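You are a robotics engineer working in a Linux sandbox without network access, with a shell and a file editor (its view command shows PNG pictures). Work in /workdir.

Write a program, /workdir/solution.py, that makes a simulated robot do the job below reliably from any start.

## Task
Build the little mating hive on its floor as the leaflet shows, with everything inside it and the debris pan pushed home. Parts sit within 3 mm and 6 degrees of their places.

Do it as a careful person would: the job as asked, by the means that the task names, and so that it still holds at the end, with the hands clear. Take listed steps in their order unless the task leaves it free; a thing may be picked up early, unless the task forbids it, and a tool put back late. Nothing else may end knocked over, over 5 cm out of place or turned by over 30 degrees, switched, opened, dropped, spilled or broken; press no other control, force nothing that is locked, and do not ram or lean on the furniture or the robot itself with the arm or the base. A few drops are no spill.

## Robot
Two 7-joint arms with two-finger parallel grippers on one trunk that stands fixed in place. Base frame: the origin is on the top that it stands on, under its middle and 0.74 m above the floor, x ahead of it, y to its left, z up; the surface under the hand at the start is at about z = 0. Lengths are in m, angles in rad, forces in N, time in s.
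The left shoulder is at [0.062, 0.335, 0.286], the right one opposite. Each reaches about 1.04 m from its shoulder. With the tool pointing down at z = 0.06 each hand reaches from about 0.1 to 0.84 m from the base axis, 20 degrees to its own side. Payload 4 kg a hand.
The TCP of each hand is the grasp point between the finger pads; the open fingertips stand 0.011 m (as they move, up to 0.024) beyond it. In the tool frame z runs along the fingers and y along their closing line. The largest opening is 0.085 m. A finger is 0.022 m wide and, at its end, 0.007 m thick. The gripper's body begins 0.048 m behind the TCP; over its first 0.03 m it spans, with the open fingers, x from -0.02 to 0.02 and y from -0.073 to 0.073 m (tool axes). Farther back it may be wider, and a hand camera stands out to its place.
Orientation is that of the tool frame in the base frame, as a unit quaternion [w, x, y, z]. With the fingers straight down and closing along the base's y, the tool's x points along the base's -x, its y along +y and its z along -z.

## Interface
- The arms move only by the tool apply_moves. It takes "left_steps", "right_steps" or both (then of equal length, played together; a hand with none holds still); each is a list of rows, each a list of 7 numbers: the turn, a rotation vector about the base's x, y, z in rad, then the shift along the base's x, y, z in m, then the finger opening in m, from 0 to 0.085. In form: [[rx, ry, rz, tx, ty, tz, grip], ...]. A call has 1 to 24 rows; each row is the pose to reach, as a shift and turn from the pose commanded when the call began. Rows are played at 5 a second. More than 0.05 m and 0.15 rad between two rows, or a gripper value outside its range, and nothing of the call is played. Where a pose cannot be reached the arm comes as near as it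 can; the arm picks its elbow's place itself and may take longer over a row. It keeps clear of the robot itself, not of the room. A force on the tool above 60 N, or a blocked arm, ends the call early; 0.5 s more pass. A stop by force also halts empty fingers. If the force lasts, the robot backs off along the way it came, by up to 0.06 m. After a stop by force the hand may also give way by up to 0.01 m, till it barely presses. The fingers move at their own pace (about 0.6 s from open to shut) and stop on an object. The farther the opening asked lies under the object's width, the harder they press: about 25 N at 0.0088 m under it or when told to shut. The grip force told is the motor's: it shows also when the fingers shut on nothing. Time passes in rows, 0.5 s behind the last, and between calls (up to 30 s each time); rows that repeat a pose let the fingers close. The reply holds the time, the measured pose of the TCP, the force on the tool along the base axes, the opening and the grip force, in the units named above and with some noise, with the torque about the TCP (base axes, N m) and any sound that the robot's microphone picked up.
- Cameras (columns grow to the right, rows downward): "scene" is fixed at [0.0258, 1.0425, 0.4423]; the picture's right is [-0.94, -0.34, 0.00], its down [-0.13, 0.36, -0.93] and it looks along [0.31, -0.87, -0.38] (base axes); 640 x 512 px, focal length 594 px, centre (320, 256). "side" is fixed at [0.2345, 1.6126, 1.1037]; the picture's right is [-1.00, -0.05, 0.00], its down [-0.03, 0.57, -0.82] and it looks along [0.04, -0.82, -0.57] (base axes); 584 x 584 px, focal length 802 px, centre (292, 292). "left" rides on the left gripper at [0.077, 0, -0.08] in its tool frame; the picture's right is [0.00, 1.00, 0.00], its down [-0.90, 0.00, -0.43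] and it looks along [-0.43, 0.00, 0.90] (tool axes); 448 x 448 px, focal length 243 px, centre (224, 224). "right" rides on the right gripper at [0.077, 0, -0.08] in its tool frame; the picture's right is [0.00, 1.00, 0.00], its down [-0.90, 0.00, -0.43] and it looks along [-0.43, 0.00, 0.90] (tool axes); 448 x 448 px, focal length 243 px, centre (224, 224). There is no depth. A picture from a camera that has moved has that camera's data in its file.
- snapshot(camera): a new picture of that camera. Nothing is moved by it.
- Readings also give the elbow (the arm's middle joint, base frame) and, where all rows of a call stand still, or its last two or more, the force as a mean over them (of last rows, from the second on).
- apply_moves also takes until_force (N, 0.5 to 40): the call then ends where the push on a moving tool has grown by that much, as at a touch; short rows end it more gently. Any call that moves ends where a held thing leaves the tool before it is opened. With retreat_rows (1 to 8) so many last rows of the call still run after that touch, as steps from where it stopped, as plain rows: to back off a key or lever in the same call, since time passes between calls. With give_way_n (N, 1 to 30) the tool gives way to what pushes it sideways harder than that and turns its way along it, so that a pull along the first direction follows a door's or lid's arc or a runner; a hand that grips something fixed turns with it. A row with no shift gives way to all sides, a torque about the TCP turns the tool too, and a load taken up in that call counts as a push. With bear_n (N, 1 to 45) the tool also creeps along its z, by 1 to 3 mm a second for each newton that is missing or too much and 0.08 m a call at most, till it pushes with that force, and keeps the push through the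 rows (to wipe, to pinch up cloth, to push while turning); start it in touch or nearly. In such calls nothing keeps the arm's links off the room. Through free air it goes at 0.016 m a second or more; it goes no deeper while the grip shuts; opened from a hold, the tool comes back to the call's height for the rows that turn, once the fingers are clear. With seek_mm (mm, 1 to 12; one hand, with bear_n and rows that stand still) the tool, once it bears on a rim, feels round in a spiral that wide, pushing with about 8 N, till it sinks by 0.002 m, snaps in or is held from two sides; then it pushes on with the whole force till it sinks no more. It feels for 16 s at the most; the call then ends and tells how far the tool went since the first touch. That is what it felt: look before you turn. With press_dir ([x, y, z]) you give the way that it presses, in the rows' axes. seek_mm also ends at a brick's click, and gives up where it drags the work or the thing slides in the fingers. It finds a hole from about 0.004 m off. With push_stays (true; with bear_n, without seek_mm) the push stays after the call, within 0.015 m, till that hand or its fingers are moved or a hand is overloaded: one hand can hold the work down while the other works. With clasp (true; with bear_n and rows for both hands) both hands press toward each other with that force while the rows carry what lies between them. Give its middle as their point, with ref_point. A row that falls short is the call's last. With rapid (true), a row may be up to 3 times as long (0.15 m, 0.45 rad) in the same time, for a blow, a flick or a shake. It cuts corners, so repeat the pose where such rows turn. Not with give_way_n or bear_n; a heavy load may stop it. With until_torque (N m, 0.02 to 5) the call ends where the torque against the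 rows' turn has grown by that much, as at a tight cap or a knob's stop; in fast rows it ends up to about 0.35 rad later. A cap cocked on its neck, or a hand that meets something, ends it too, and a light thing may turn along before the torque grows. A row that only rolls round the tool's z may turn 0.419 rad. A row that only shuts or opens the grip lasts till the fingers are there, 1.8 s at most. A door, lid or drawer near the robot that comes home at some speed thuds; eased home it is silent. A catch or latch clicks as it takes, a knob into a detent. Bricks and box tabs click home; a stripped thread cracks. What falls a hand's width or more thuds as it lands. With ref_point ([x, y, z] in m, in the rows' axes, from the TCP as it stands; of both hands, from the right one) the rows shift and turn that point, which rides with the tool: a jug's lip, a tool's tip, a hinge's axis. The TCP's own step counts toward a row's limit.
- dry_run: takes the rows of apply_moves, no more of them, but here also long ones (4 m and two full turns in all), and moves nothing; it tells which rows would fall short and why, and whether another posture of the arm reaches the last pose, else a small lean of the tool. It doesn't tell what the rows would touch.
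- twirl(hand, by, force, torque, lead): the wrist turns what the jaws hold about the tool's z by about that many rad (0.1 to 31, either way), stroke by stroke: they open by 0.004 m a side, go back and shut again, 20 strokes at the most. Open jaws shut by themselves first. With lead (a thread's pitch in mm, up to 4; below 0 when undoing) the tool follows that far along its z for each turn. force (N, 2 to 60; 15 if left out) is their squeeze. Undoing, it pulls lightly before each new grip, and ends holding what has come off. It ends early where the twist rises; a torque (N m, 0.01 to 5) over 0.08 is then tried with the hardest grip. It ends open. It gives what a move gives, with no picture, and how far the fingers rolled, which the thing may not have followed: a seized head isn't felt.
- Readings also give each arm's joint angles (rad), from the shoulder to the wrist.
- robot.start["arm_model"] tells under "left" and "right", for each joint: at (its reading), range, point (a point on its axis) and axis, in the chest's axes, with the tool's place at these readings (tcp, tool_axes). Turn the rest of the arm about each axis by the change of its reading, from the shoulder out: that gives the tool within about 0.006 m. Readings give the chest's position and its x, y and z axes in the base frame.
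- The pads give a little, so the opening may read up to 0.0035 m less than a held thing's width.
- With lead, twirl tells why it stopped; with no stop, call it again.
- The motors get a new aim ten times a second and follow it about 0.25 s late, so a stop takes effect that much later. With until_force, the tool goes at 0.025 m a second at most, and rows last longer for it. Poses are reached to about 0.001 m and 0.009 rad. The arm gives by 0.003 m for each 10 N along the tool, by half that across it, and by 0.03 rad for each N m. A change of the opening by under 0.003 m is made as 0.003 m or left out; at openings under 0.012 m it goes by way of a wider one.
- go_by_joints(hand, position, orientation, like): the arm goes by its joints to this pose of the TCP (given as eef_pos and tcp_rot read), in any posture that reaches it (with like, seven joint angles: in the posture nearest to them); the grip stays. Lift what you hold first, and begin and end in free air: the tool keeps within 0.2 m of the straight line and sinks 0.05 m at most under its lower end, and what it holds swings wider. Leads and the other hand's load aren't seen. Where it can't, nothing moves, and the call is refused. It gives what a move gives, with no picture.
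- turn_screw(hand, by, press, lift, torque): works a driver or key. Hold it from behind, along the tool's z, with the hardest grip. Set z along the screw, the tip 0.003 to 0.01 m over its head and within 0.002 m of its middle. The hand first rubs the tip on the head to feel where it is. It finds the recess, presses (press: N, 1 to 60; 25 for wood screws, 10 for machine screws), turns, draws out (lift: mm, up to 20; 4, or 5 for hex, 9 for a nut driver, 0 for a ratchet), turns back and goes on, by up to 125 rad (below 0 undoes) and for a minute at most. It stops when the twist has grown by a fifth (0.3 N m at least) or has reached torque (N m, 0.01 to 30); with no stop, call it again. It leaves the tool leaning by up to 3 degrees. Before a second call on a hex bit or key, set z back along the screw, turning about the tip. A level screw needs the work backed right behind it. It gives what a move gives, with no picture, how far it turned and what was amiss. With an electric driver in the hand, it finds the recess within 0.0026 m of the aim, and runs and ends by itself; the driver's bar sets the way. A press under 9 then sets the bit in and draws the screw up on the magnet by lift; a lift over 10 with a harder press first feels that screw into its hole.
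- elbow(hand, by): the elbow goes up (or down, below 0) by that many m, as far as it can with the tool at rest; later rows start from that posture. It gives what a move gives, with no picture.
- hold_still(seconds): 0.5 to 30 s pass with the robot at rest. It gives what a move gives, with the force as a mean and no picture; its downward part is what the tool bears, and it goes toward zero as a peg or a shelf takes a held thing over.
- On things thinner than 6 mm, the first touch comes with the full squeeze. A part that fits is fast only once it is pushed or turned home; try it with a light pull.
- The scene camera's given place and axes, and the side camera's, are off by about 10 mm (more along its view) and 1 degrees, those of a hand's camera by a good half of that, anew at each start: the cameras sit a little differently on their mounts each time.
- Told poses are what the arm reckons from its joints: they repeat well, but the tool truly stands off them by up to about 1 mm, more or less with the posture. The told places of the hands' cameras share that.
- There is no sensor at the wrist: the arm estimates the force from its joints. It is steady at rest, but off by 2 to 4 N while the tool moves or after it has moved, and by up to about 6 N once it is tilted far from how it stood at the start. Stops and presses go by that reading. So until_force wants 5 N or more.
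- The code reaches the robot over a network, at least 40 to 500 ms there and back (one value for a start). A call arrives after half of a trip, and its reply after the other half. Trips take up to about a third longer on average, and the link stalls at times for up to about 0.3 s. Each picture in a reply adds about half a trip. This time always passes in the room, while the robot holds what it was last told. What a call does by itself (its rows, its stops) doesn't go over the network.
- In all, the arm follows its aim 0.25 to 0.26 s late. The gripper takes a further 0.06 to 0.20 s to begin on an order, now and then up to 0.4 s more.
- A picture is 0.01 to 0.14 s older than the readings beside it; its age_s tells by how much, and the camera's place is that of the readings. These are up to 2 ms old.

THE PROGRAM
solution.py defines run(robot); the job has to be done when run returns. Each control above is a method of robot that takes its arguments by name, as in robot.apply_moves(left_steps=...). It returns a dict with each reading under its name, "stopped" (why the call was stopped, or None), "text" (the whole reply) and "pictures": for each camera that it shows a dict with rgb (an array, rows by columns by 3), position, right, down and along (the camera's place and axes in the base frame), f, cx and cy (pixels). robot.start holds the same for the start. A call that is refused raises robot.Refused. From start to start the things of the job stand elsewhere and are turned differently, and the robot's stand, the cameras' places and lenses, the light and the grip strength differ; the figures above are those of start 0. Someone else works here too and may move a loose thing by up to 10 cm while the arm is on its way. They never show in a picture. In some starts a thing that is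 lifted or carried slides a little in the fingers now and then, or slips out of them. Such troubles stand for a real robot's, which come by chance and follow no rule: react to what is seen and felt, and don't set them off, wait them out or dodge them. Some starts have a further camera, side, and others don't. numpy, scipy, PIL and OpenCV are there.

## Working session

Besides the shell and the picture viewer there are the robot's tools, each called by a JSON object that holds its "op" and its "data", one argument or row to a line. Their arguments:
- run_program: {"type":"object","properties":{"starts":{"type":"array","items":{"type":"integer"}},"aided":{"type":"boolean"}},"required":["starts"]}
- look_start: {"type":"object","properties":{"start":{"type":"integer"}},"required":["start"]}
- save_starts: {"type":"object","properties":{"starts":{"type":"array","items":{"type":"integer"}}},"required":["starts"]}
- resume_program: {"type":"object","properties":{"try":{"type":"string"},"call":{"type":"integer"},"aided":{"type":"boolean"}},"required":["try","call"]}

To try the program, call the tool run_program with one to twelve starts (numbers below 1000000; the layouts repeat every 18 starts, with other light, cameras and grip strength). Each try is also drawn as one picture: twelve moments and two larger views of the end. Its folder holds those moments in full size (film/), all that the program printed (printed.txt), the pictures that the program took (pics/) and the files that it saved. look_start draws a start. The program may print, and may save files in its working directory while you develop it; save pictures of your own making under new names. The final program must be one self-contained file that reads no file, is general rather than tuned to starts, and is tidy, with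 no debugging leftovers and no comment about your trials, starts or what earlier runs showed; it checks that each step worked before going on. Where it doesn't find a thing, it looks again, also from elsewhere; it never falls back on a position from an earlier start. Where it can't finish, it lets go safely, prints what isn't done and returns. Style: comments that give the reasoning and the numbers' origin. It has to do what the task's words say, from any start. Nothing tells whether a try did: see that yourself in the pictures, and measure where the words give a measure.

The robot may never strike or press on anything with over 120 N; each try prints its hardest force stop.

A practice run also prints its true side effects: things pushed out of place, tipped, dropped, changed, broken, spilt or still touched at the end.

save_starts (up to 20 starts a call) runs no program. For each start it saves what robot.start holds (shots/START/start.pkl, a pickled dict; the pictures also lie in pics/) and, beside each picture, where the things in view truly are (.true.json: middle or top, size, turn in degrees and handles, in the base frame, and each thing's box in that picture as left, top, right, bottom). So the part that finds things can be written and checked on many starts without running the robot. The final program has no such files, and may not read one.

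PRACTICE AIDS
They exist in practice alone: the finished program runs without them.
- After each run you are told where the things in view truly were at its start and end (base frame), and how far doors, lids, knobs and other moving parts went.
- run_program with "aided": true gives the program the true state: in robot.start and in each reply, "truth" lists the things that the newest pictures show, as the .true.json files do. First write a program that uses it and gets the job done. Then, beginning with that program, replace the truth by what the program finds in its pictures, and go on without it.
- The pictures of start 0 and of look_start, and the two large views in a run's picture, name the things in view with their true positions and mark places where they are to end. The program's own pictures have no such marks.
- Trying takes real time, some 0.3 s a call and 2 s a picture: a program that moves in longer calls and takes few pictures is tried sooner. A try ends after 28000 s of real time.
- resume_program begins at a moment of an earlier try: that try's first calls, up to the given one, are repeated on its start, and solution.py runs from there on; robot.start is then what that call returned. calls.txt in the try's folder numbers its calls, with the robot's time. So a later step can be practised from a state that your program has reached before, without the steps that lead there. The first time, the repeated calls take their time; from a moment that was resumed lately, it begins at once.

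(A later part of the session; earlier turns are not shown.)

```bash
cd /workdir && wc -l src/*.py && cat src/a_geometry.py src/b_arm.py
```

```text
    93 src/a_geometry.py
   115 src/b_arm.py
   264 src/c_shapes.py
   477 src/d_vision.py
   112 src/d_w_hunt.py
   166 src/e_world.py
   213 src/f_planning.py
   247 src/g_robot.py
   194 src/h_transfer.py
   707 src/i_job.py
  2588 total
import collections
import contextlib
import functools
import itertools
import math

import cv2
import numpy as np
from scipy import ndimage
from scipy.sparse.csgraph import dijkstra
from scipy.spatial.transform import Rotation

# ----------------------------------------------------------------------------
# Poses.  A pose is a 4 x 4 matrix; lengths are in metres, angles in radians.
# ----------------------------------------------------------------------------
MM = 0.001
EX, EY, EZ = np.eye(3)
HANDS = ("left", "right")
DICE = np.random.default_rng(0)


def unit(v):
    v = np.asarray(v, float)
    return v / np.linalg.norm(v, axis=-1, keepdims=True)


def turn(vector):
    """The rotation matrix of a rotation vector."""
    return cv2.Rodrigues(np.asarray(vector, float))[0]


def turn_of(rotation):
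    """The rotation vector of a rotation matrix."""
    return Rotation.from_matrix(rotation[:3, :3]).as_rotvec()


def pose(place=(0, 0, 0), rotation=None):
    out = np.eye(4)
    out[:3, 3] = place
    if rotation is not None:
        out[:3, :3] = rotation
    return out


def flat(x, y, yaw=0.0, z=0.0):
    """The pose of an upright thing."""
    return pose((x, y, z), turn(EZ * yaw))


def inverse(T):
    return pose(-T[:3, :3].T @ T[:3, 3], T[:3, :3].T)


def carry(T, points):
    """The points of a thing that stands at T."""
    return points @ T[:3, :3].T + T[:3, 3]


def shifted(T, by):
    """T moved along the outer axes."""
    return pose(T[:3, 3] + by, T[:3, :3])


def nudge(step):
    """The small motion [turn, shift] as a pose."""
    return pose(step[3:], turn(step[:3]))


def yaw_of(T):
    return math.atan2(T[1, 0], T[0, 0])


def wrap(angle):
    return (angle + np.pi) % (2 * np.pi) - np.pi


def apart(A, B):
    """The distance and the angle between two poses."""
    cosine = (np.trace(A[:3, :3].T @ B[:3, :3]) - 1) / 2
    return np.linalg.norm(A[:3, 3] - B[:3, 3]), math.acos(min(1.0, max(-1.0, cosine)))


def differ(A, B, distance, angle):
    """Whether two poses are more than this distance or this angle apart."""
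    return bool(np.greater(apart(A, B), (distance, angle)).any())


def between(A, B, share):
    """The pose that lies this share of the straight way from A to B."""
    way = turn_of(B[:3, :3] @ A[:3, :3].T)
    return pose(A[:3, 3] + share * (B[:3, 3] - A[:3, 3]), turn(share * way) @ A[:3, :3])


# ----------------------------------------------------------------------------
# The arms.  All functions work on stacks of postures at once.
# ----------------------------------------------------------------------------
def spins(axis, angles):
    """Rotation matrices about one axis, by Rodrigues' formula."""
    K = np.cross(np.eye(3), axis)
    angles = np.asarray(angles, float)[..., None, None]
    return np.eye(3) + np.sin(angles) * K + (1 - np.cos(angles)) * (K @ K)


def euler_zyz(R, flipped):
    """The angles of Rz Ry Rz = R: the set with the small first turn, or the other."""
    angles = np.stack([np.arctan2(R[:, 1, 2], R[:, 0, 2]), np.arccos(np.clip(R[:, 2, 2], -1, 1)),
                       np.arctan2(R[:, 2, 1], -R[:, 2, 0])], 1)
    other = wrap(angles * [1, -1, 1] + [np.pi, 0, np.pi])
    return np.where(flipped(angles)[:, None], other, angles)


class Arm:
    """The kinematics of one arm, from the model that the robot tells."""

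    def __init__(self, start, hand):
        model = start["arm_model"][hand]
        chest = pose(start["chest position"], np.array(start["chest axes"]).T)
        points = carry(chest, np.array(model["point"]))
        axes = unit(np.array(model["axis"]) @ chest[:3, :3].T)
        tool = chest @ pose(model["tcp"], Rotation.from_matrix(np.array(model["tool_axes"]).T).as_matrix())
        # Turn every joint back to zero, where the arm stands straight up.
        for j in reversed(range(7)):
            R = turn(-model["at"][j] * axes[j])
            back = pose(points[j] - R @ points[j], R)
            points[j + 1:], axes[j + 1:], tool = carry(back, points[j + 1:]), axes[j + 1:] @ R.T, back @ tool
        self.points, self.axes, self.straight = points, axes, tool
        self.signs = np.sign(axes.sum(1))
        self.low, self.high = np.array(model["range"]).T
        self.shoulder = np.array([*points[0, :2], points[1, 2]])
        self.upper, self.fore, self.wrist = np.diff([*points[[1, 3, 5], 2], tool[2, 3]])
        # Column, upper arm, forearm and wrist, each with the link that carries it; the
        # joints between them are thicker.  The flange lies 0.15 m behind the TCP.
        shoulder, elbow, wrist = (np.array([points[j - 1, 0], points[j - 1, 1] / 2 + points[j + 1, 1] / 2, points[j, 2]]) for j in (1, 3, 5))
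        limbs = [(0, chain([*points[0, :2], 0.02], shoulder, 0.050)), (0, chain(shoulder, shoulder, 0.062)),
                 (1, chain(shoulder, elbow, 0.051)[1:-1]), (2, chain(elbow, elbow, 0.062)),
                 (3, chain(elbow, wrist, 0.047)[1:-1]), (4, chain(wrist, wrist, 0.052)),
                 (5, chain(wrist, carry(tool, -0.16 * EZ), 0.042)[1:])]
        self.limbs = np.vstack([balls for _, balls in limbs])
        self.carriers = np.concatenate([[link] * len(balls) for link, balls in limbs])

    def links(self, q):
        """The motions of the seven links from the straight arm, and the tool's pose."""
        q = np.atleast_2d(q)
        out = np.zeros((len(q), 8, 4, 4))
        out[..., 3, 3] = 1
        for j in range(7):
            out[:, j, :3, :3] = R = spins(self.axes[j], q[:, j])
            out[:, j, :3, 3] = self.points[j] - R @ self.points[j]
            if j:
                out[:, j] = out[:, j - 1] @ out[:, j]
        out[:, 7] = out[:, 6] @ self.straight
        return out

    def tool(self, q):
        return self.links(q)[0, 7]

    def balls(self, q, gap, load=np.zeros((0, 4))):
        """For each posture the balls of the arm, then of the hand, then of its load."""
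        links = self.links(q)
        hand = np.vstack([HAND_BALLS, finger_balls(gap), load])
        limbs = np.einsum("nbij,bj->nbi", links[:, self.carriers, :3], np.c_[self.limbs[:, :3], np.ones(len(self.limbs))])
        centres = np.concatenate([limbs, hand[:, :3] @ links[:, 7, :3, :3].swapaxes(1, 2) + links[:, 7, None, :3, 3]], 1)
        return np.dstack([centres, np.tile(np.r_[self.limbs[:, 3], hand[:, 3]], (len(links), 1))])

    def settle(self, q, goals, rounds=6):
        """The postures near q that reach the goals (damped Newton steps), and which do."""
        q = np.array(q, float)
        for step in range(rounds + 1):
            links = self.links(q)
            tools = links[:, 7]
            miss = np.c_[goals[:, :3, 3] - tools[:, :3, 3],
                         0.3 * Rotation.from_matrix(goals[:, :3, :3] @ tools[:, :3, :3].swapaxes(-1, -2)).as_rotvec()]
            size = np.linalg.norm(miss, axis=1)
            if step == rounds or size.max() < 1e-5:
                return q, size < 2e-4
            axes = np.einsum("njab,jb->nja", links[:, :7, :3, :3], self.axes)
            points = np.einsum("njab,jb->nja", links[:, :7, :3, :3], self.points) + links[:, :7, :3, 3]
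            J = np.concatenate([np.cross(axes, tools[:, None, :3, 3] - points), 0.3 * axes], 2)
            q += np.clip(J @ np.linalg.solve(J.swapaxes(-1, -2) @ J + 2e-5 * np.eye(6), miss[..., None]), -0.3, 0.3)[..., 0]

    def solve(self, goals, swivel, flip=False):
        """Postures for the goals with the elbow swung sideways from upright by swivel."""
        goals = np.asarray(goals).reshape(-1, 4, 4)
        swivel = np.broadcast_to(swivel, len(goals))[:, None]
        reach = goals[:, :3, 3] - self.wrist * goals[:, :3, 2] - self.shoulder
        span = np.linalg.norm(reach, axis=1, keepdims=True)
        cosine = (span ** 2 - self.upper ** 2 - self.fore ** 2) / (2 * self.upper * self.fore)
        bend = np.arccos(np.clip(cosine, -0.99, 0.9999))
        lift = np.arctan2(self.fore * np.sin(bend), self.upper + self.fore * np.cos(bend))
        along = reach / span
        side = unit(np.cross(EZ, along) + 1e-9)
        out = np.cos(swivel) * np.cross(along, side) + np.sin(swivel) * side
        upper, hinge = np.cos(lift) * along + np.sin(lift) * out, np.cross(out, along)
        R = np.stack([np.cross(hinge, upper), hinge, upper], 2)
        shoulder = euler_zyz(R, lambda a: abs(a[:, 2]) > np.pi / 2)
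        rest = (R @ spins(EY, bend[:, 0])).swapaxes(-1, -2) @ goals[:, :3, :3] @ self.straight[:3, :3].T
        wrist = euler_zyz(rest, lambda a: (abs(a[:, 0]) > np.pi / 2) != flip)
        q = np.c_[shoulder, bend, wrist] * self.signs
        good = (abs(cosine[:, 0]) < 1) & (self.slack(q) > -0.1)
        if good.any():
            q[good], good[good] = self.settle(q[good], goals[good])
        return q, good & (self.slack(q) > 0.02)

    def slack(self, q):
        """How far the nearest joint is from its stop."""
        return np.minimum(q - self.low, self.high - q).min(-1)
```

```bash
cd /workdir && cat src/c_shapes.py src/d_vision.py
```

```text
# ----------------------------------------------------------------------------
# Shapes.  Every thing is a few coloured boxes and upright rods, written down
# in millimetres as measured in close pictures; the origin is under its middle.
# ----------------------------------------------------------------------------
WOOD, GREEN, BLUE, YELLOW, RED, ORANGE, CREAM, GREY, BROWN, PAPER, VENEER, PLAIN = range(12)


def box(x, y, z, colour):
    """A box.  A single number for x or y means from minus to plus that much."""
    spans = [(-s, s) if np.isscalar(s) else sorted(s) for s in (x, y, z)]
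    return [[*np.transpose(spans).ravel(), colour, 0]]


def rod(x, y, radius, z, colour, corner=False):
    """An upright rod; of one that rounds off a corner only the outer quarter shows."""
    return [[x - radius, y - radius, z[0], x + radius, y + radius, z[1], colour, 1 + corner]]


def mirrored(solids, *axes):
    """The solids with their mirror images along each of the axes."""
    for axis in axes:
        images = np.array(solids, float)
        images[:, [axis, axis + 3]] = -images[:, [axis + 3, axis]]
        solids = solids + images.tolist()
    return solids


def ring(x, y, radius, z):
    """The outline of a hole."""
    return [(x + radius * math.cos(a), y + radius * math.sin(a), z) for a in np.linspace(0, 2 * np.pi, 17)]


def steps(length, spacing):
    """Evenly spread shares of a length, at most this far apart."""
    count = max(1, math.ceil(length / spacing))
    return (np.arange(count) + 0.5) / count


class Shape:
    """Solids, with points on their edges (to fit) and on their skin (to recognise).

    An edge's row has the point, the direction, the way in to where the bevelled edge shows,
    and the edge's number.  turns tells in how many ways round the shape looks the same.
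    """

    def __init__(self, solids, marks=(), spacing=2.5 * MM, bevel=0.0, turns=1):
        solids, self.bevel, self.turns = np.array(solids, float), bevel * MM, turns
        self.low, self.high = solids[:, :3] * MM, solids[:, 3:6] * MM
        self.colours, self.round, self.corner = solids[:, 6].astype(int), solids[:, 7] > 0, solids[:, 7] > 1
        self.middles, self.halves = (self.low + self.high) / 2, (self.high - self.low) / 2
        self.least, self.most = self.low.min(0), self.high.max(0)
        self.middle, self.half = (self.least + self.most) / 2, (self.most - self.least) / 2
        self.radius, self.spacing = np.linalg.norm(self.half), spacing
        edges = [edge for i in range(len(solids)) for edge in (self.rims if self.round[i] else self.ridges)(i)]
        edges += [[[*(a + b) / 2, *unit(b - a), 0, 0, 0] for a, b in itertools.pairwise(np.array(line) * MM)] for line in marks]
        self.edges = np.array([[*row, number] for number, edge in enumerate(edges) for row in edge])
        skin = np.vstack([self.faces(i, self.radius / 16) for i in range(len(solids))])
        self.skin = skin[self.distance(skin[:, :3] + 0.1 * MM * skin[:, 3:6]) > 0]

    def balls(self):
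        """Eighty small balls spread over the shape, corners first, to stand for it when it is carried."""
        points = np.vstack([self.edges[:, :3], self.skin[:, :3]])
        away, chosen = np.linalg.norm(points - self.middle, axis=1), []
        for _ in range(80):
            chosen.append(points[away.argmax()])
            to_newest = np.linalg.norm(points - chosen[-1], axis=1)
            away = np.minimum(away, to_newest) if chosen[1:] else to_newest
        return np.c_[chosen, np.full(80, away.max() / 4)]

    def ridges(self, i):
        """A box's edges, but not where they lie flush with a neighbour."""
        for axis in np.flatnonzero(self.halves[i] > 1.6 * MM):
            along, across, upward = np.roll(np.eye(3), -axis, 0)
            sides = [a * across + b * upward for a, b in itertools.product((-1, 1), repeat=2)]
            shares = 2 * steps(2 * self.halves[i, axis], self.spacing)[:, None] - 1
            for side in sides:
                points = self.middles[i] + self.halves[i] * (side + shares * along)
                filled = sum(self.distance(points + 0.1 * MM * probe) == 0 for probe in sides)
                yield np.c_[points, np.tile(along, (len(points), 1)), np.outer(filled == 1, -side / 2)][filled % 2 == 1]

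    def radials(self, i, angles):
        """The directions from a rod's axis at these angles, as far as it shows there."""
        radials = np.c_[np.cos(angles), np.sin(angles)]
        return radials[(radials * self.middles[i, :2] * self.corner[i] >= 0).all(1)]

    def rims(self, i):
        radius = self.halves[i, 0]
        for z, inward in (self.low[i, 2], 0.5), (self.high[i, 2], -0.5):
            yield [[*(self.middles[i, :2] + radius * out), z, -out[1], out[0], 0, *-out / 2, inward]
                   for out in self.radials(i, 2 * np.pi * steps(2 * np.pi * radius, self.spacing / 2))]

    def faces(self, i, spacing):
        """Point, normal and colour on the faces of a solid."""
        found = []
        for axis, sign in itertools.product(range(3), (-1, 1)):
            shares = [[sign] if k == axis else 2 * steps(2 * self.halves[i, k], spacing) - 1 for k in range(3)]
            points = np.array(list(itertools.product(*shares)))
            normals = np.tile(sign * np.eye(3)[axis], (len(points), 1))
            if self.round[i]:
                # Squeeze the square onto the circle.
                points[:, :2] *= np.sqrt(1 - points[:, 1::-1] ** 2 / 2)
                normals = normals if axis == 2 else points * [1, 1, 0]
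            if np.prod(np.delete(self.halves[i], axis)) > spacing ** 2 / 8:
                found.append(np.c_[self.middles[i] + self.halves[i] * points, normals, np.full(len(points), self.colours[i])])
        return np.vstack(found + [np.zeros((0, 7))])

    def outlines(self, eye):
        """The edges, with the lines where the rods turn away from this eye."""
        found = [self.edges]
        for i in np.flatnonzero(self.round):
            middle, half = self.middles[i], self.halves[i]
            away = np.linalg.norm((eye - middle)[:2])
            if away > 1.5 * half[0]:
                angles = math.atan2(*(eye - middle)[1::-1]) + np.array([-1, 1]) * math.acos(half[0] / away)
                for out in self.radials(i, angles):
                    found.append([[*(middle + half * [*out, 2 * s - 1]), *EZ, 0, 0, 0, -len(found)] for s in steps(2 * half[2], 1.5 * MM)])
        return np.vstack(found)

    def distance(self, points):
        """How far the points lie outside; zero within."""
        corner = self.halves[:, 0] * self.round
        x, y, z = (np.maximum(abs(points[:, k, None] - self.middles[:, k]) - self.halves[:, k] + (k < 2) * corner, 0)
                   for k in range(3))
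        return np.sqrt((np.maximum(np.sqrt(x * x + y * y) - corner, 0) ** 2 + z * z).min(1))

    def hits(self, eye, rays):
        """At what multiple of each ray from the eye the shape begins (inf for a miss)."""
        out = np.full(len(rays), np.inf)
        pace = 1 / np.where(abs(rays) < 1e-9, 1e-9, rays)
        ends = (self.least - eye) * pace, (self.most - eye) * pace
        near = np.flatnonzero(np.minimum(*ends).max(1).clip(0) < np.maximum(*ends).min(1))
        # The solids are taken a hair smaller, so that none hides its own edges.
        ends = [[(limit[:, k] - eye[k]) * pace[near, k, None] for limit in (self.low + 1e-4, self.high - 1e-4)] for k in range(3)]
        enter = np.maximum.reduce([np.minimum(*pair) for pair in ends])
        leave = np.minimum.reduce([np.maximum(*pair) for pair in ends])
        for i in np.flatnonzero(self.round):
            offset, level = (eye - self.middles[i])[:2], rays[near, :2]
            a, b = (level ** 2).sum(1) + 1e-12, level @ offset
            root = np.sqrt(np.maximum(b * b - a * (offset @ offset - (self.halves[i, 0] - 2e-4) ** 2), 0))
            enter[:, i], leave[:, i] = np.maximum(enter[:, i], (-b - root) / a), np.minimum(leave[:, i], (root - b) / a)
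        out[near] = np.where((enter < leave) & (leave > 0), enter, np.inf).min(1)
        return out


def tray(x, y, height, wall, radius, colour):
    """An open box with rounded corners."""
    return (box(x - wall, y - wall, (0, wall), colour) + mirrored(box((x - wall, x), y - radius, (0, height), colour), 0)
            + mirrored(box(x - radius, (y - wall, y), (0, height), colour), 1)
            + mirrored(rod(x - radius, y - radius, radius, (0, height), colour, True), 0, 1))


# The floor: x runs from the entrance to the feeder end, the pan's slot opens toward -y.
DECK, EAVES = 26, 126
POST = (box((89, 107), (49, 67), (DECK, EAVES), WOOD)
        + box((82, 89), (49, 53.4), (DECK, EAVES), WOOD) + box((82, 89), (62.6, 67), (DECK, EAVES), WOOD)
        + box((89, 93.4), (42, 49), (DECK, EAVES), WOOD) + box((102.6, 107), (42, 49), (DECK, EAVES), WOOD))
FLOOR = Shape(
    box(107, 67, (0, 4), BROWN) + mirrored(box((71, 107), 67, (4, 18), WOOD), 0) + box(71, (46, 67), (4, 18), WOOD)
    + box(107, 67, (18, DECK), WOOD) + mirrored(POST, 0, 1)
    + rod(98, 58, 3, (EAVES, 134), PLAIN) + rod(-98, -58, 3, (EAVES, 134), PLAIN)
    + box((-140, -107), 41.5, (18, DECK), WOOD) + box((-78, 22), 40, (DECK, DECK + 0.3), GREY)
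    + box((31, 35), 40, (DECK, 30), WOOD) + box((82, 86), 35, (DECK, 30), WOOD)
    + mirrored(box((40, 76), (46, 50), (DECK, 30), WOOD), 1)
    + box((-122, -118), 32, (DECK, 30), WOOD) + mirrored(box((-118, -104), (27.5, 32), (DECK, 30), WOOD), 1))
PAN = Shape(tray(69.5, 54.7, 12, 1, 3, GREY) + box(12, (-82, -54.7), (0, 3), GREY) + rod(0, -73, 8, (3, 28), RED))
FEEDER = Shape(tray(22.5, 45, 80, 2, 3.5, ORANGE), bevel=0.3, turns=2)
CANDY = Shape(box(16, 36, (0, 34), CREAM), bevel=0.8, turns=2)
END_WALL = Shape(box(48.5, 4, (0, 100), BLUE), bevel=0.45, turns=2)
ENTRANCE_WALL = Shape(box(48.5, 4, (12, 100), YELLOW) + mirrored(box((18, 48.5), 4, (0, 12), YELLOW), 0), bevel=0.45, turns=2)
TEETH = (-88.5, -76.2), (-56, -43.3), (-23, -10.2), (10, 19.7), (28.1, 88.5)
SIDE_WALL = Shape(sum((box(tooth, 4, (90, 100), GREEN) for tooth in TEETH), box(88.5, 4, (0, 90), GREEN)), bevel=0.25)
EXCLUDER = Shape(box(3, 62, (90, 98), GREY) + box(2, 47, (0, 90), GREY), turns=2)
BLOCK = Shape(box(6, 25, (0, 24), RED), bevel=0.9, turns=2)
FRAME = Shape(box(9, 62, (77, 85), WOOD) + mirrored(box(6, (40, 46), (0, 77), WOOD), 1)
              + box(6, 40, (0, 5.5), WOOD) + box(1, 40, (5.5, 77), YELLOW), bevel=0.15, turns=2)
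CROWN = Shape(box(107, 67, (0, 6), WOOD) + box(7, 50, (6, 22), WOOD) + mirrored(box((75, 89), 50, (6, 22), WOOD), 0),
              [ring(-49.6, 0, 7, 6), ring(98, 58, 4, 6), ring(-98, -58, 4, 6)])
CELL = Shape(rod(0, 0, 10.8, (31, 43), RED) + rod(0, 0, 6, (21, 31), RED) + rod(0, 0, 4.5, (5, 21), PLAIN) + rod(0, 0, 2, (0, 5), PLAIN), turns=24)
ROOF = Shape(box(114.5, 74.5, (0, 35), GREEN) + box(114.5, 74.5, (35, 37), GREY) + box(30, 7, (37, 57), BROWN), turns=2)

# What is on the table besides the parts: two racks with pegs, and a stand for the cell.
WALL_RACK = Shape(sum((mirrored(box((22, 38), (y + 5.3, y + 11), (8, 30), BROWN), 0, 1) for y in (-66, -22, 22, 66)),
                      box(94, 85, (0, 8), BROWN)))
FRAME_RACK = Shape(sum((mirrored(box((x + 7, x + 13), (22, 38), (8, 30), BROWN), 0, 1) for x in (-69, -23, 23, 69)),
                       box(88, 60, (0, 8), BROWN)))
CELL_STAND = Shape(rod(0, 0, 19.5, (0, 4), BROWN) + rod(0, 0, 13.3, (4, 35), BROWN), [ring(0, 0, 6, 35)])
# The leaflet is a sheet that leans back by 30 degrees from its lower edge.
LEAFLET = Shape(box((0, 298), 207.5, (-1, 0), PAPER), spacing=8 * MM)
# From its lower edge: the table top, and the leaflet's stand and the two walls behind it.
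TABLE = Shape(box((-686, 214), (-700, 680), (-1, 0), VENEER), spacing=8 * MM)
ROOM = Shape(box((80, 190), 130, (0, 120), PLAIN) + box((214, 400), 900, (0, 1500), PLAIN)
             + box((-900, 400), (-900, -700), (0, 1500), PLAIN), spacing=1.0)
LEAN = pose((0, 0, 8 * MM), turn(-EY * math.radians(59.7)))


class Thing:
    """A shape at a pose, on the table or carried along by another thing or a hand."""

    def __init__(self, name, shape, at, on=None):
        self.name, self.shape, self.at, self.on = name, shape, at, on

    @property
    def T(self):
        return self.at if self.on is None else self.on.T @ self.at

    @T.setter
    def T(self, value):
        self.at = value if self.on is None else inverse(self.on.T) @ value

    def fix_to(self, carrier):
        """From now on the thing goes with the carrier (None: stays where it is)."""
        here, self.on = self.T, carrier
        self.T = here

    def middle(self):
        return carry(self.T, self.shape.middle)

    def pivot(self):
        """The frame in which its small motions are reckoned: in a hand between the pads, else at its middle."""
        if self.on is None:
            return pose(self.middle())
        return pose(self.middle(), self.on.T[:3, :3]) if isinstance(self.on, Thing) else self.on.pads()

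    def turn_toward(self, T):
        """Of the ways round that look the same, take the one nearest to this pose."""
        ways = [self.T @ flat(0, 0, 2 * np.pi * i / self.shape.turns) for i in range(self.shape.turns)]
        self.T = min(ways, key=lambda way: apart(way, T)[1])


# ----------------------------------------------------------------------------
# The robot's body as balls (x, y, z, radius), measured in pictures of it.
# ----------------------------------------------------------------------------
def chain(start, end, radius):
    """Balls along a line, close enough to make a smooth rod."""
    count = math.ceil(math.dist(start, end) / (0.8 * radius)) + 1
    return np.c_[np.linspace(start, end, count), np.full(count, radius)]


def fingertip(gap):
    """How far the tips stand beyond the TCP: the fingers swing on links of 57 mm."""
    return math.sqrt((57 * MM) ** 2 - (gap / 2 - 5 * MM) ** 2) - 32 * MM


def finger_balls(gap):
    """Both fingers, in the tool frame: tip, pad, knuckle and the links behind."""
    y, z = gap / 2 / MM, fingertip(gap) / MM
    finger = [(x, y + 3.5, z - 3.5, 3.5) for x in (-8, -2.7, 2.7, 8)]
    finger += [(x, y + 6.3, z - back, 6.3) for x in (-5.5, 5.5) for back in (12, 21, 30)]
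    finger += [(x, y + 7, z - 53, 7) for x in (-13, 13)]
    finger += [(0, y + 15, z - 44, 14), (0, y / 2 + 36, z / 2 - 58, 15), (0, 47 + y / 8, -62 - 0.66 * y, 16)]
    return np.vstack([finger, np.array(finger) * [1, -1, 1, 1]]) * MM


# The palm and the gripper's body, the camera on its bracket, and the box opposite.
HAND_BALLS = MM * np.vstack([
    chain((0, -22, -70), (0, 22, -70), 21), [(0, 0, -108, 41), (0, 0, -135, 41), (-44, 0, -95, 20), (-44, 0, -112, 20)],
    [(81, 0, -100, 22), (55, 0, -115, 18)], chain((52, -30, -157), (52, 30, -157), 22)])
# The camera pole stands between the arms and leans back.
POLE_BALLS = MM * np.vstack([chain((0, 0, 10), (0, 0, 55), 52), chain((-30, 0, 75), (-110, 0, 75), 38),
                             chain((-80, 0, 90), (-380, 0, 900), 28)])
< truncated lines 263-484 >
....  Edges are sought within each of the reaches (pixels) in turn.
    With locks, a view's pose for each (view, thing), they are first sought as seen from there.
    """
    cameras = list(dict.fromkeys(view.camera for view in views)) if mounts else []
    place = {unknown: 6 * i + np.arange(6) for i, unknown in enumerate([*free, *views, *cameras])}
    prior = np.concatenate([*free.values(), *[scatter] * len(views), *[MOUNT_SCATTER] * len(cameras)]) ** -2.0
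    state = np.concatenate([np.zeros(6 * len(free)), *[v.slip for v in views], *[c.error for c in cameras]])
    for step, reach in enumerate(reaches):
        if step % 3 == 0:
            showing = {(view, thing): view.edges_of(thing, scene) for view in views for thing in using}
        pivots = {mover: mover.pivot() for mover in free}
        H, g = np.diag(prior), -prior * state
        for (view, thing), edges in showing.items():
            locked = bool(locks) and step == 0
            if len(edges) < 4 or locked and (view, thing) not in locks:
                continue
            points, normals, usable = view.pictured(thing, edges)
            pixels = view.pixels(points)
            sought = view.pixels(carry(inverse(locks[view, thing]) @ thing.T, edges[:, :3])) if locked else pixels
            offsets, weights = view.nearest_edges(sought, normals, reach)
            # Neighbouring points err alike, so each counts as if it were good to a pixel only.
            weights = weights * usable / (1 + (offsets / (0.3 * reach)) ** 2)
            offsets += ((sought - pixels) * normals).sum(1)
            pull = np.c_[normals, -(normals * points[:, :2]).sum(1) / points[:, 2]] * view.f / points[:, 2:]
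            blocks = {eye: -np.c_[np.cross(points, pull), pull] for eye in (view, view.camera) if eye in place}
            for mover in {thing, thing.on}.intersection(free):
                pivot = inverse(view.T) @ pivots[mover]
                blocks[mover] = np.c_[np.cross(points - pivot[:3, 3], pull) @ pivot[:3, :3], pull @ pivot[:3, :3]]
            rows, index = np.column_stack([*blocks.values(), offsets]), np.concatenate([place[unknown] for unknown in blocks])
            # A whole edge may be off by 0.2 mm in the shape and 0.15 pixels in the picture,
            # which no number of points on it averages out.
            members = (np.unique(edges[:, 6])[:, None] == edges[:, 6]) * weights
            sums, variance = members @ rows, (0.2 * MM * view.f / points[:, 2].mean()) ** 2 + 0.15 ** 2
            products = (rows.T * weights) @ rows - (sums.T / (members.sum(1) + 1 / variance)) @ sums
            H[np.ix_(index, index)] += products[:-1, :-1]
            g[index] += products[:-1, -1]
        change = np.linalg.solve(H, g)
        state += change
        # What rides is moved first, while its carrier still stands where the pivots were taken.
        for mover in sorted(free, key=lambda m: m.on not in free):
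            mover.T = pivots[mover] @ nudge(change[place[mover]]) @ inverse(pivots[mover]) @ mover.T
        for view in views:
            view.slip = state[place[view]].copy()
        for camera in cameras:
            camera.error = state[place[camera]].copy()


def family(thing, scene):
    """The thing and what rides on it."""
    return [thing] + [other for other in scene if other.on is thing]


# How well pictures bear things out: the shares of their edges and of their colours that are
# there, a score made of both, and how many pixels of edge were in sight.  A true match has
# 0.6 to 0.85 of its edges there, one that is a few pixels off up to 0.55, a false one up to 0.4.
Support = collections.namedtuple("Support", "score edges colours length")
GOOD, FAIR = 0.68, 0.5


def missing(found, shape):
    """Whether pictures with a thing's place in sight speak against it.  In deep shade edges
    fade, but paint still tells itself from the wood all round."""
    painted = WOOD not in shape.colours
    return found.length > 60 and found.score < 0.3 and not (painted and found.colours > 0.65)


def support(views, scene, things):
    edge = colour = edge_count = colour_count = length = 0
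    for view, thing in itertools.product(views, things):
        to_camera = inverse(view.T) @ thing.T
        # Near views show more, and count for more.
        weight = 1 / (carry(to_camera, thing.shape.middle) ** 2).sum()
        edges = view.edges_of(thing, scene)
        if len(edges):
            points, normals, usable = view.pictured(thing, edges)
            offsets, strength = view.nearest_edges(view.pixels(points), normals, 1.5)
            edge += weight * (usable * (strength > 0) * np.exp(-offsets ** 2 / 2)).sum()
            edge_count, length = edge_count + weight * usable.sum(), length + 2 * usable.sum()
        skin = thing.shape.skin[thing.shape.skin[:, 6] != PLAIN][::3]
        points = carry(to_camera, skin[:, :3])
        facing = -(unit(points) * (skin[:, 3:6] @ to_camera[:3, :3].T)).sum(1)
        shown = facing > 0.2
        shown[shown] = view.visible(points[shown], scene)
        for kind in np.unique(skin[shown, 6]):
            these = shown & (skin[:, 6] == kind)
            colour += weight * look_up(view.likeness(int(kind)), view.pixels(points[these])) @ facing[these]
        colour_count += weight * facing[shown].sum()
    edges, colours = edge / max(edge_count, 1e-9), colour / max(colour_count, 1e-9)
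    return Support(edges * min(1, 0.5 + colours), edges, colours, length)


@contextlib.contextmanager
def on_trial(views):
    """A fit that may be a wrong one mustn't leave its mark on the views."""
    slips = [view.slip for view in views]
    yield
    for view, view.slip in zip(views, slips):
        pass


def likely_motions(views, scene, things, pivot, *spans):
    """The three motions that put the things' edges best on the pictures', out of a grid of them.

    The grid has turns about and shifts along the pivot's axes: a list of values for each.
    Round its ten highest peaks it is gone through again, three times as finely.
    """
    def scored(grid):
        rows = grid.reshape(-1, 6)
        motions = np.tile(np.eye(4), (len(rows), 1, 1))
        motions[:, :3, :3], motions[:, :3, 3] = Rotation.from_rotvec(rows[:, :3]).as_matrix(), rows[:, 3:]
        total, count = sum(view.agreement(things, scene, pivot @ motions @ inverse(pivot)) for view in views)
        # A few points may lie on edges by chance.
        return (total / (count + 30) * (count > 20)).reshape(grid.shape[:-1])

    grid = np.stack(np.meshgrid(*spans, indexing="ij"), -1)
    scores = scored(grid)
    peaks = (scores == ndimage.maximum_filter(scores, 3)) & (scores > 0)
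    if not peaks.any():
        return []
    thirds = [np.arange(-2, 3) * (span[1] - span[0]) / 3 if np.ndim(span) else [0] for span in spans]
    grid = grid[peaks][np.argsort(-scores[peaks])[:10], None] + list(itertools.product(*thirds))
    scores = scored(grid)
    return [pivot @ nudge(grid[i, scores[i].argmax()]) @ inverse(pivot) for i in np.argsort(-scores.max(1))[:3]]


def lock_on(view, scene, things):
    """The pose from which the view shows the things as they stand, or None.

    Edges lie only a few pixels apart, so a fit from one start may settle on the wrong ones.
    """
    best, best_pose, pixels = FAIR, None, np.arange(-12, 13, 1.5) / view.f
    for motion in likely_motions([view], scene, things, view.T, pixels, pixels, 0, 0, 0, 0):
        with on_trial([view]):
            view.slip = view.slip - np.r_[turn_of(inverse(view.T) @ motion @ view.T), 0, 0, 0]
            fit([view], scene, {}, things, (3, 2.5, 2, 2, 1.5, 1.5), scatter=MOUNT_SCATTER)
            found = support([view], scene, things)
            if found.score > best:
                best, best_pose = found.score, view.T
        if best > GOOD:
            break
    return best_pose


def careful_fit(views, scene, free, groups, mounts=False):
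    """Fit things after locking each view on to each group of them; tells the views that locked on to the first."""
    poses = {(view, i): lock_on(view, scene, group) for view in views for i, group in enumerate(groups)}
    locks = {(view, thing): T for (view, i), T in poses.items() if T is not None for thing in groups[i]}
    fit(views, scene, free, sum(groups, []), (2, 2.5, 2, 1.5, 1.5, 1.5), mounts, locks=locks)
    return [view for view in views if poses[view, 0] is not None]


# ----------------------------------------------------------------------------
# Searching.  The pictures are laid onto level planes at the heights of a thing's
# upper faces, and its pattern of colours and edges is slid and turned over them.
# ----------------------------------------------------------------------------
EDGE = -1


def pattern(things, cell):
    """Rows of x, y, height, colour (or EDGE), direction and weight, for the things seen from
    above.  Their faces and edges count for them, their colour just beyond counts against."""
    def uncovered(points, slack):
        eye = 50 * EZ
        return np.min([t.shape.hits(carry(inverse(t.T), eye), (points - eye) @ t.T[:3, :3]) for t in things], 0) > 1 + slack

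    rows = []
    for thing in things:
        skin, edges = thing.shape.skin, thing.shape.edges
        skin = skin[(skin[:, 3:6] @ thing.T[2, :3] > 0.45) & (skin[:, 6] != PLAIN)]
        rows.append(np.c_[carry(thing.T, skin[:, :3]), skin[:, 6], np.zeros(len(skin))])
        along = edges[:, 3:6] @ thing.T[:3, :3].T
        level = abs(along[:, 2]) < 0.3
        # Edges on the ground are hidden from half of all sides.
        edges = np.c_[carry(thing.T, edges[:, :3]), np.full(len(edges), EDGE), np.arctan2(along[:, 1], along[:, 0])][level]
        rows.append(edges[edges[:, 2] > thing.middle()[2] * (thing.shape.half[2] > 7 * MM and thing.shape is not FLOOR)- MM])
    rows = np.vstack(rows)
    rows = rows[uncovered(rows[:, :3], -1e-5)]
    # Heights within a cell of one another share a plane, and the six fullest planes are kept.
    heights, groups, dice = [], [], np.random.default_rng(0)
    while len(rows) and len(heights) < 6:
        counts = (abs(rows[::7, None, 2] - rows[:, 2]) < 0.6 * cell).sum(1)
        on_plane = abs(rows[:, 2] - rows[::7, 2][counts.argmax()]) < 0.6 * cell
        heights.append(np.median(rows[on_plane, 2]))
        rows[on_plane, 2] = heights[-1]
        groups += [rows[on_plane & (rows[:, 3] == kind)] for kind in np.unique(rows[on_plane, 3])]
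        rows = rows[abs(rows[:, 2] - heights[-1]) > max(0.6 * cell, np.ptp(rows[:, 2]) * (cell > 10 * MM) / 8)]
    faces, lines, beyond = [], [], []
    for group in groups:
        count = 2 + int(2 * math.sqrt(len(group)))
        (lines if group[0, 3] == EDGE else faces).append(dice.permutation(group)[:count])
        if group[0, 3] != EDGE:
            around = dice.uniform(0, 2 * np.pi, 600)
            outside = dice.choice(group, 600)
            outside[:, :2] += 3 * cell * np.c_[np.cos(around), np.sin(around)]
            clear = np.min([t.shape.distance(carry(inverse(t.T), outside[:, :3])) for t in things], 0) > 1.5 * cell
            beyond.append(outside[clear & uncovered(outside[:, :3], 1)][:count])
    return np.vstack([np.c_[rows, np.full(len(rows), weight / max(len(rows), 1))]
                      for rows, weight in zip(map(np.vstack, (faces, lines, beyond)), (0.5, 1.0, -0.3))])


def plane_evidence(views, scene, grid, wanted):
    """For each wanted (height, colour or EDGE): what the views show over the grid at that height.

    An edge is a complex number of twice its direction, so that edges which agree add up.
    """
    sums = {key: [0, 0.1] for key in wanted}
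    for view in views:
        depths, from_base = view.depths(scene), inverse(view.T)
        level = (grid @ from_base[:3, :2].T + from_base[:3, 3]).astype(np.float32)
        for height in {key[0] for key in wanted}:
            points = level + np.float32(height * from_base[:3, 2])
            pixels = view.pixels(points).astype(np.float32)
            shown = (points[..., 2] > 0.03) & (look_up(depths, pixels) > points[..., 2] + 0.003)
            weight = cv2.erode(np.float32(shown), None) / np.einsum("ijk,ijk->ij", points, points)
            for key in (key for key in wanted if key[0] == height and weight.any()):
                if key[1] == EDGE:
                    shades = look_up(view.shades, pixels)
                    x, y = cv2.Sobel(shades, -1, 0, 1), cv2.Sobel(shades, -1, 1, 0)
                    xx, yy, xy = (np.einsum("ijk,ijk->ij", a, b) for a, b in ((x, x), (y, y), (x, y)))
                    # A step of 12 % (four times that, after Sobel) counts half.
                    value = (yy - xx - 2j * xy) / (xx + yy + 0.5 ** 2)
                else:
                    value = look_up(view.likeness(int(key[1])), pixels)
                sums[key] = sums[key][0] + weight * value, sums[key][1] + weight
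    means = {key: total / weight + np.zeros(grid.shape[:2]) for key, (total, weight) in sums.items()}
    return {key: [cv2.GaussianBlur(np.float32(part), (0, 0), 0.7) for part in (mean.real, mean.imag)] for key, mean in means.items()}


def likely_places(views, scene, things, within, count):
    """The planar motions that bring the things to where the views show them best.

    within(points) tells which places on the table may be tried.
    """
    cell = np.clip(max(t.shape.radius for t in things) / 24, 2.5 * MM, 15 * MM)
    rows = pattern(things, cell)
    rim = int(np.linalg.norm(rows[:, :2], axis=1).max() / cell) + 2
    coarse = np.mgrid[-0.6:1.3:0.02, -1.2:1.2:0.02].reshape(2, -1).T
    coarse = coarse[within(coarse)]
    if len(coarse) == 0:
        return []
    low, high = coarse.min(0) - 0.02 - rim * cell, coarse.max(0) + 0.02 + rim * cell
    grid = np.mgrid[low[0]:high[0]:cell, low[1]:high[1]:cell].transpose(1, 2, 0)
    planes = plane_evidence(views, scene, grid, {tuple(key) for key in rows[:, 2:4]})
    inner = grid[rim:-rim, rim:-rim]
    best, best_yaw = np.zeros((2, *inner.shape[:2]), np.float32)
    for yaw in 2 * np.pi * steps(2 * np.pi * rim, 2):
        total = np.zeros_like(best)
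        cells = (rows[:, :2] @ turn(EZ * yaw)[:2, :2].T / cell).round().astype(int) + rim
        for (i, j), (height, kind, direction, weight) in zip(cells.tolist(), rows[:, 2:].tolist()):
            shares = (math.cos(2 * (direction + yaw)), math.sin(2 * (direction + yaw))) if kind == EDGE else (1,)
            for plane, share in zip(planes[height, kind], shares):
                cv2.scaleAdd(plane[i:i + len(best), j:j + best.shape[1]], weight * share, total, total)
        best_yaw[total > best] = yaw
        best = np.maximum(best, total)
    best *= within(inner.reshape(-1, 2)).reshape(best.shape)
    peaks = np.argwhere((best == ndimage.maximum_filter(best, 7)) & (best > 0.12))
    peaks = sorted(map(tuple, peaks), key=lambda p: -best[p])[:count]
    return [flat(*inner[p], float(best_yaw[p])) for p in peaks if best[p] > 0.7 * best[peaks[0]]]
```

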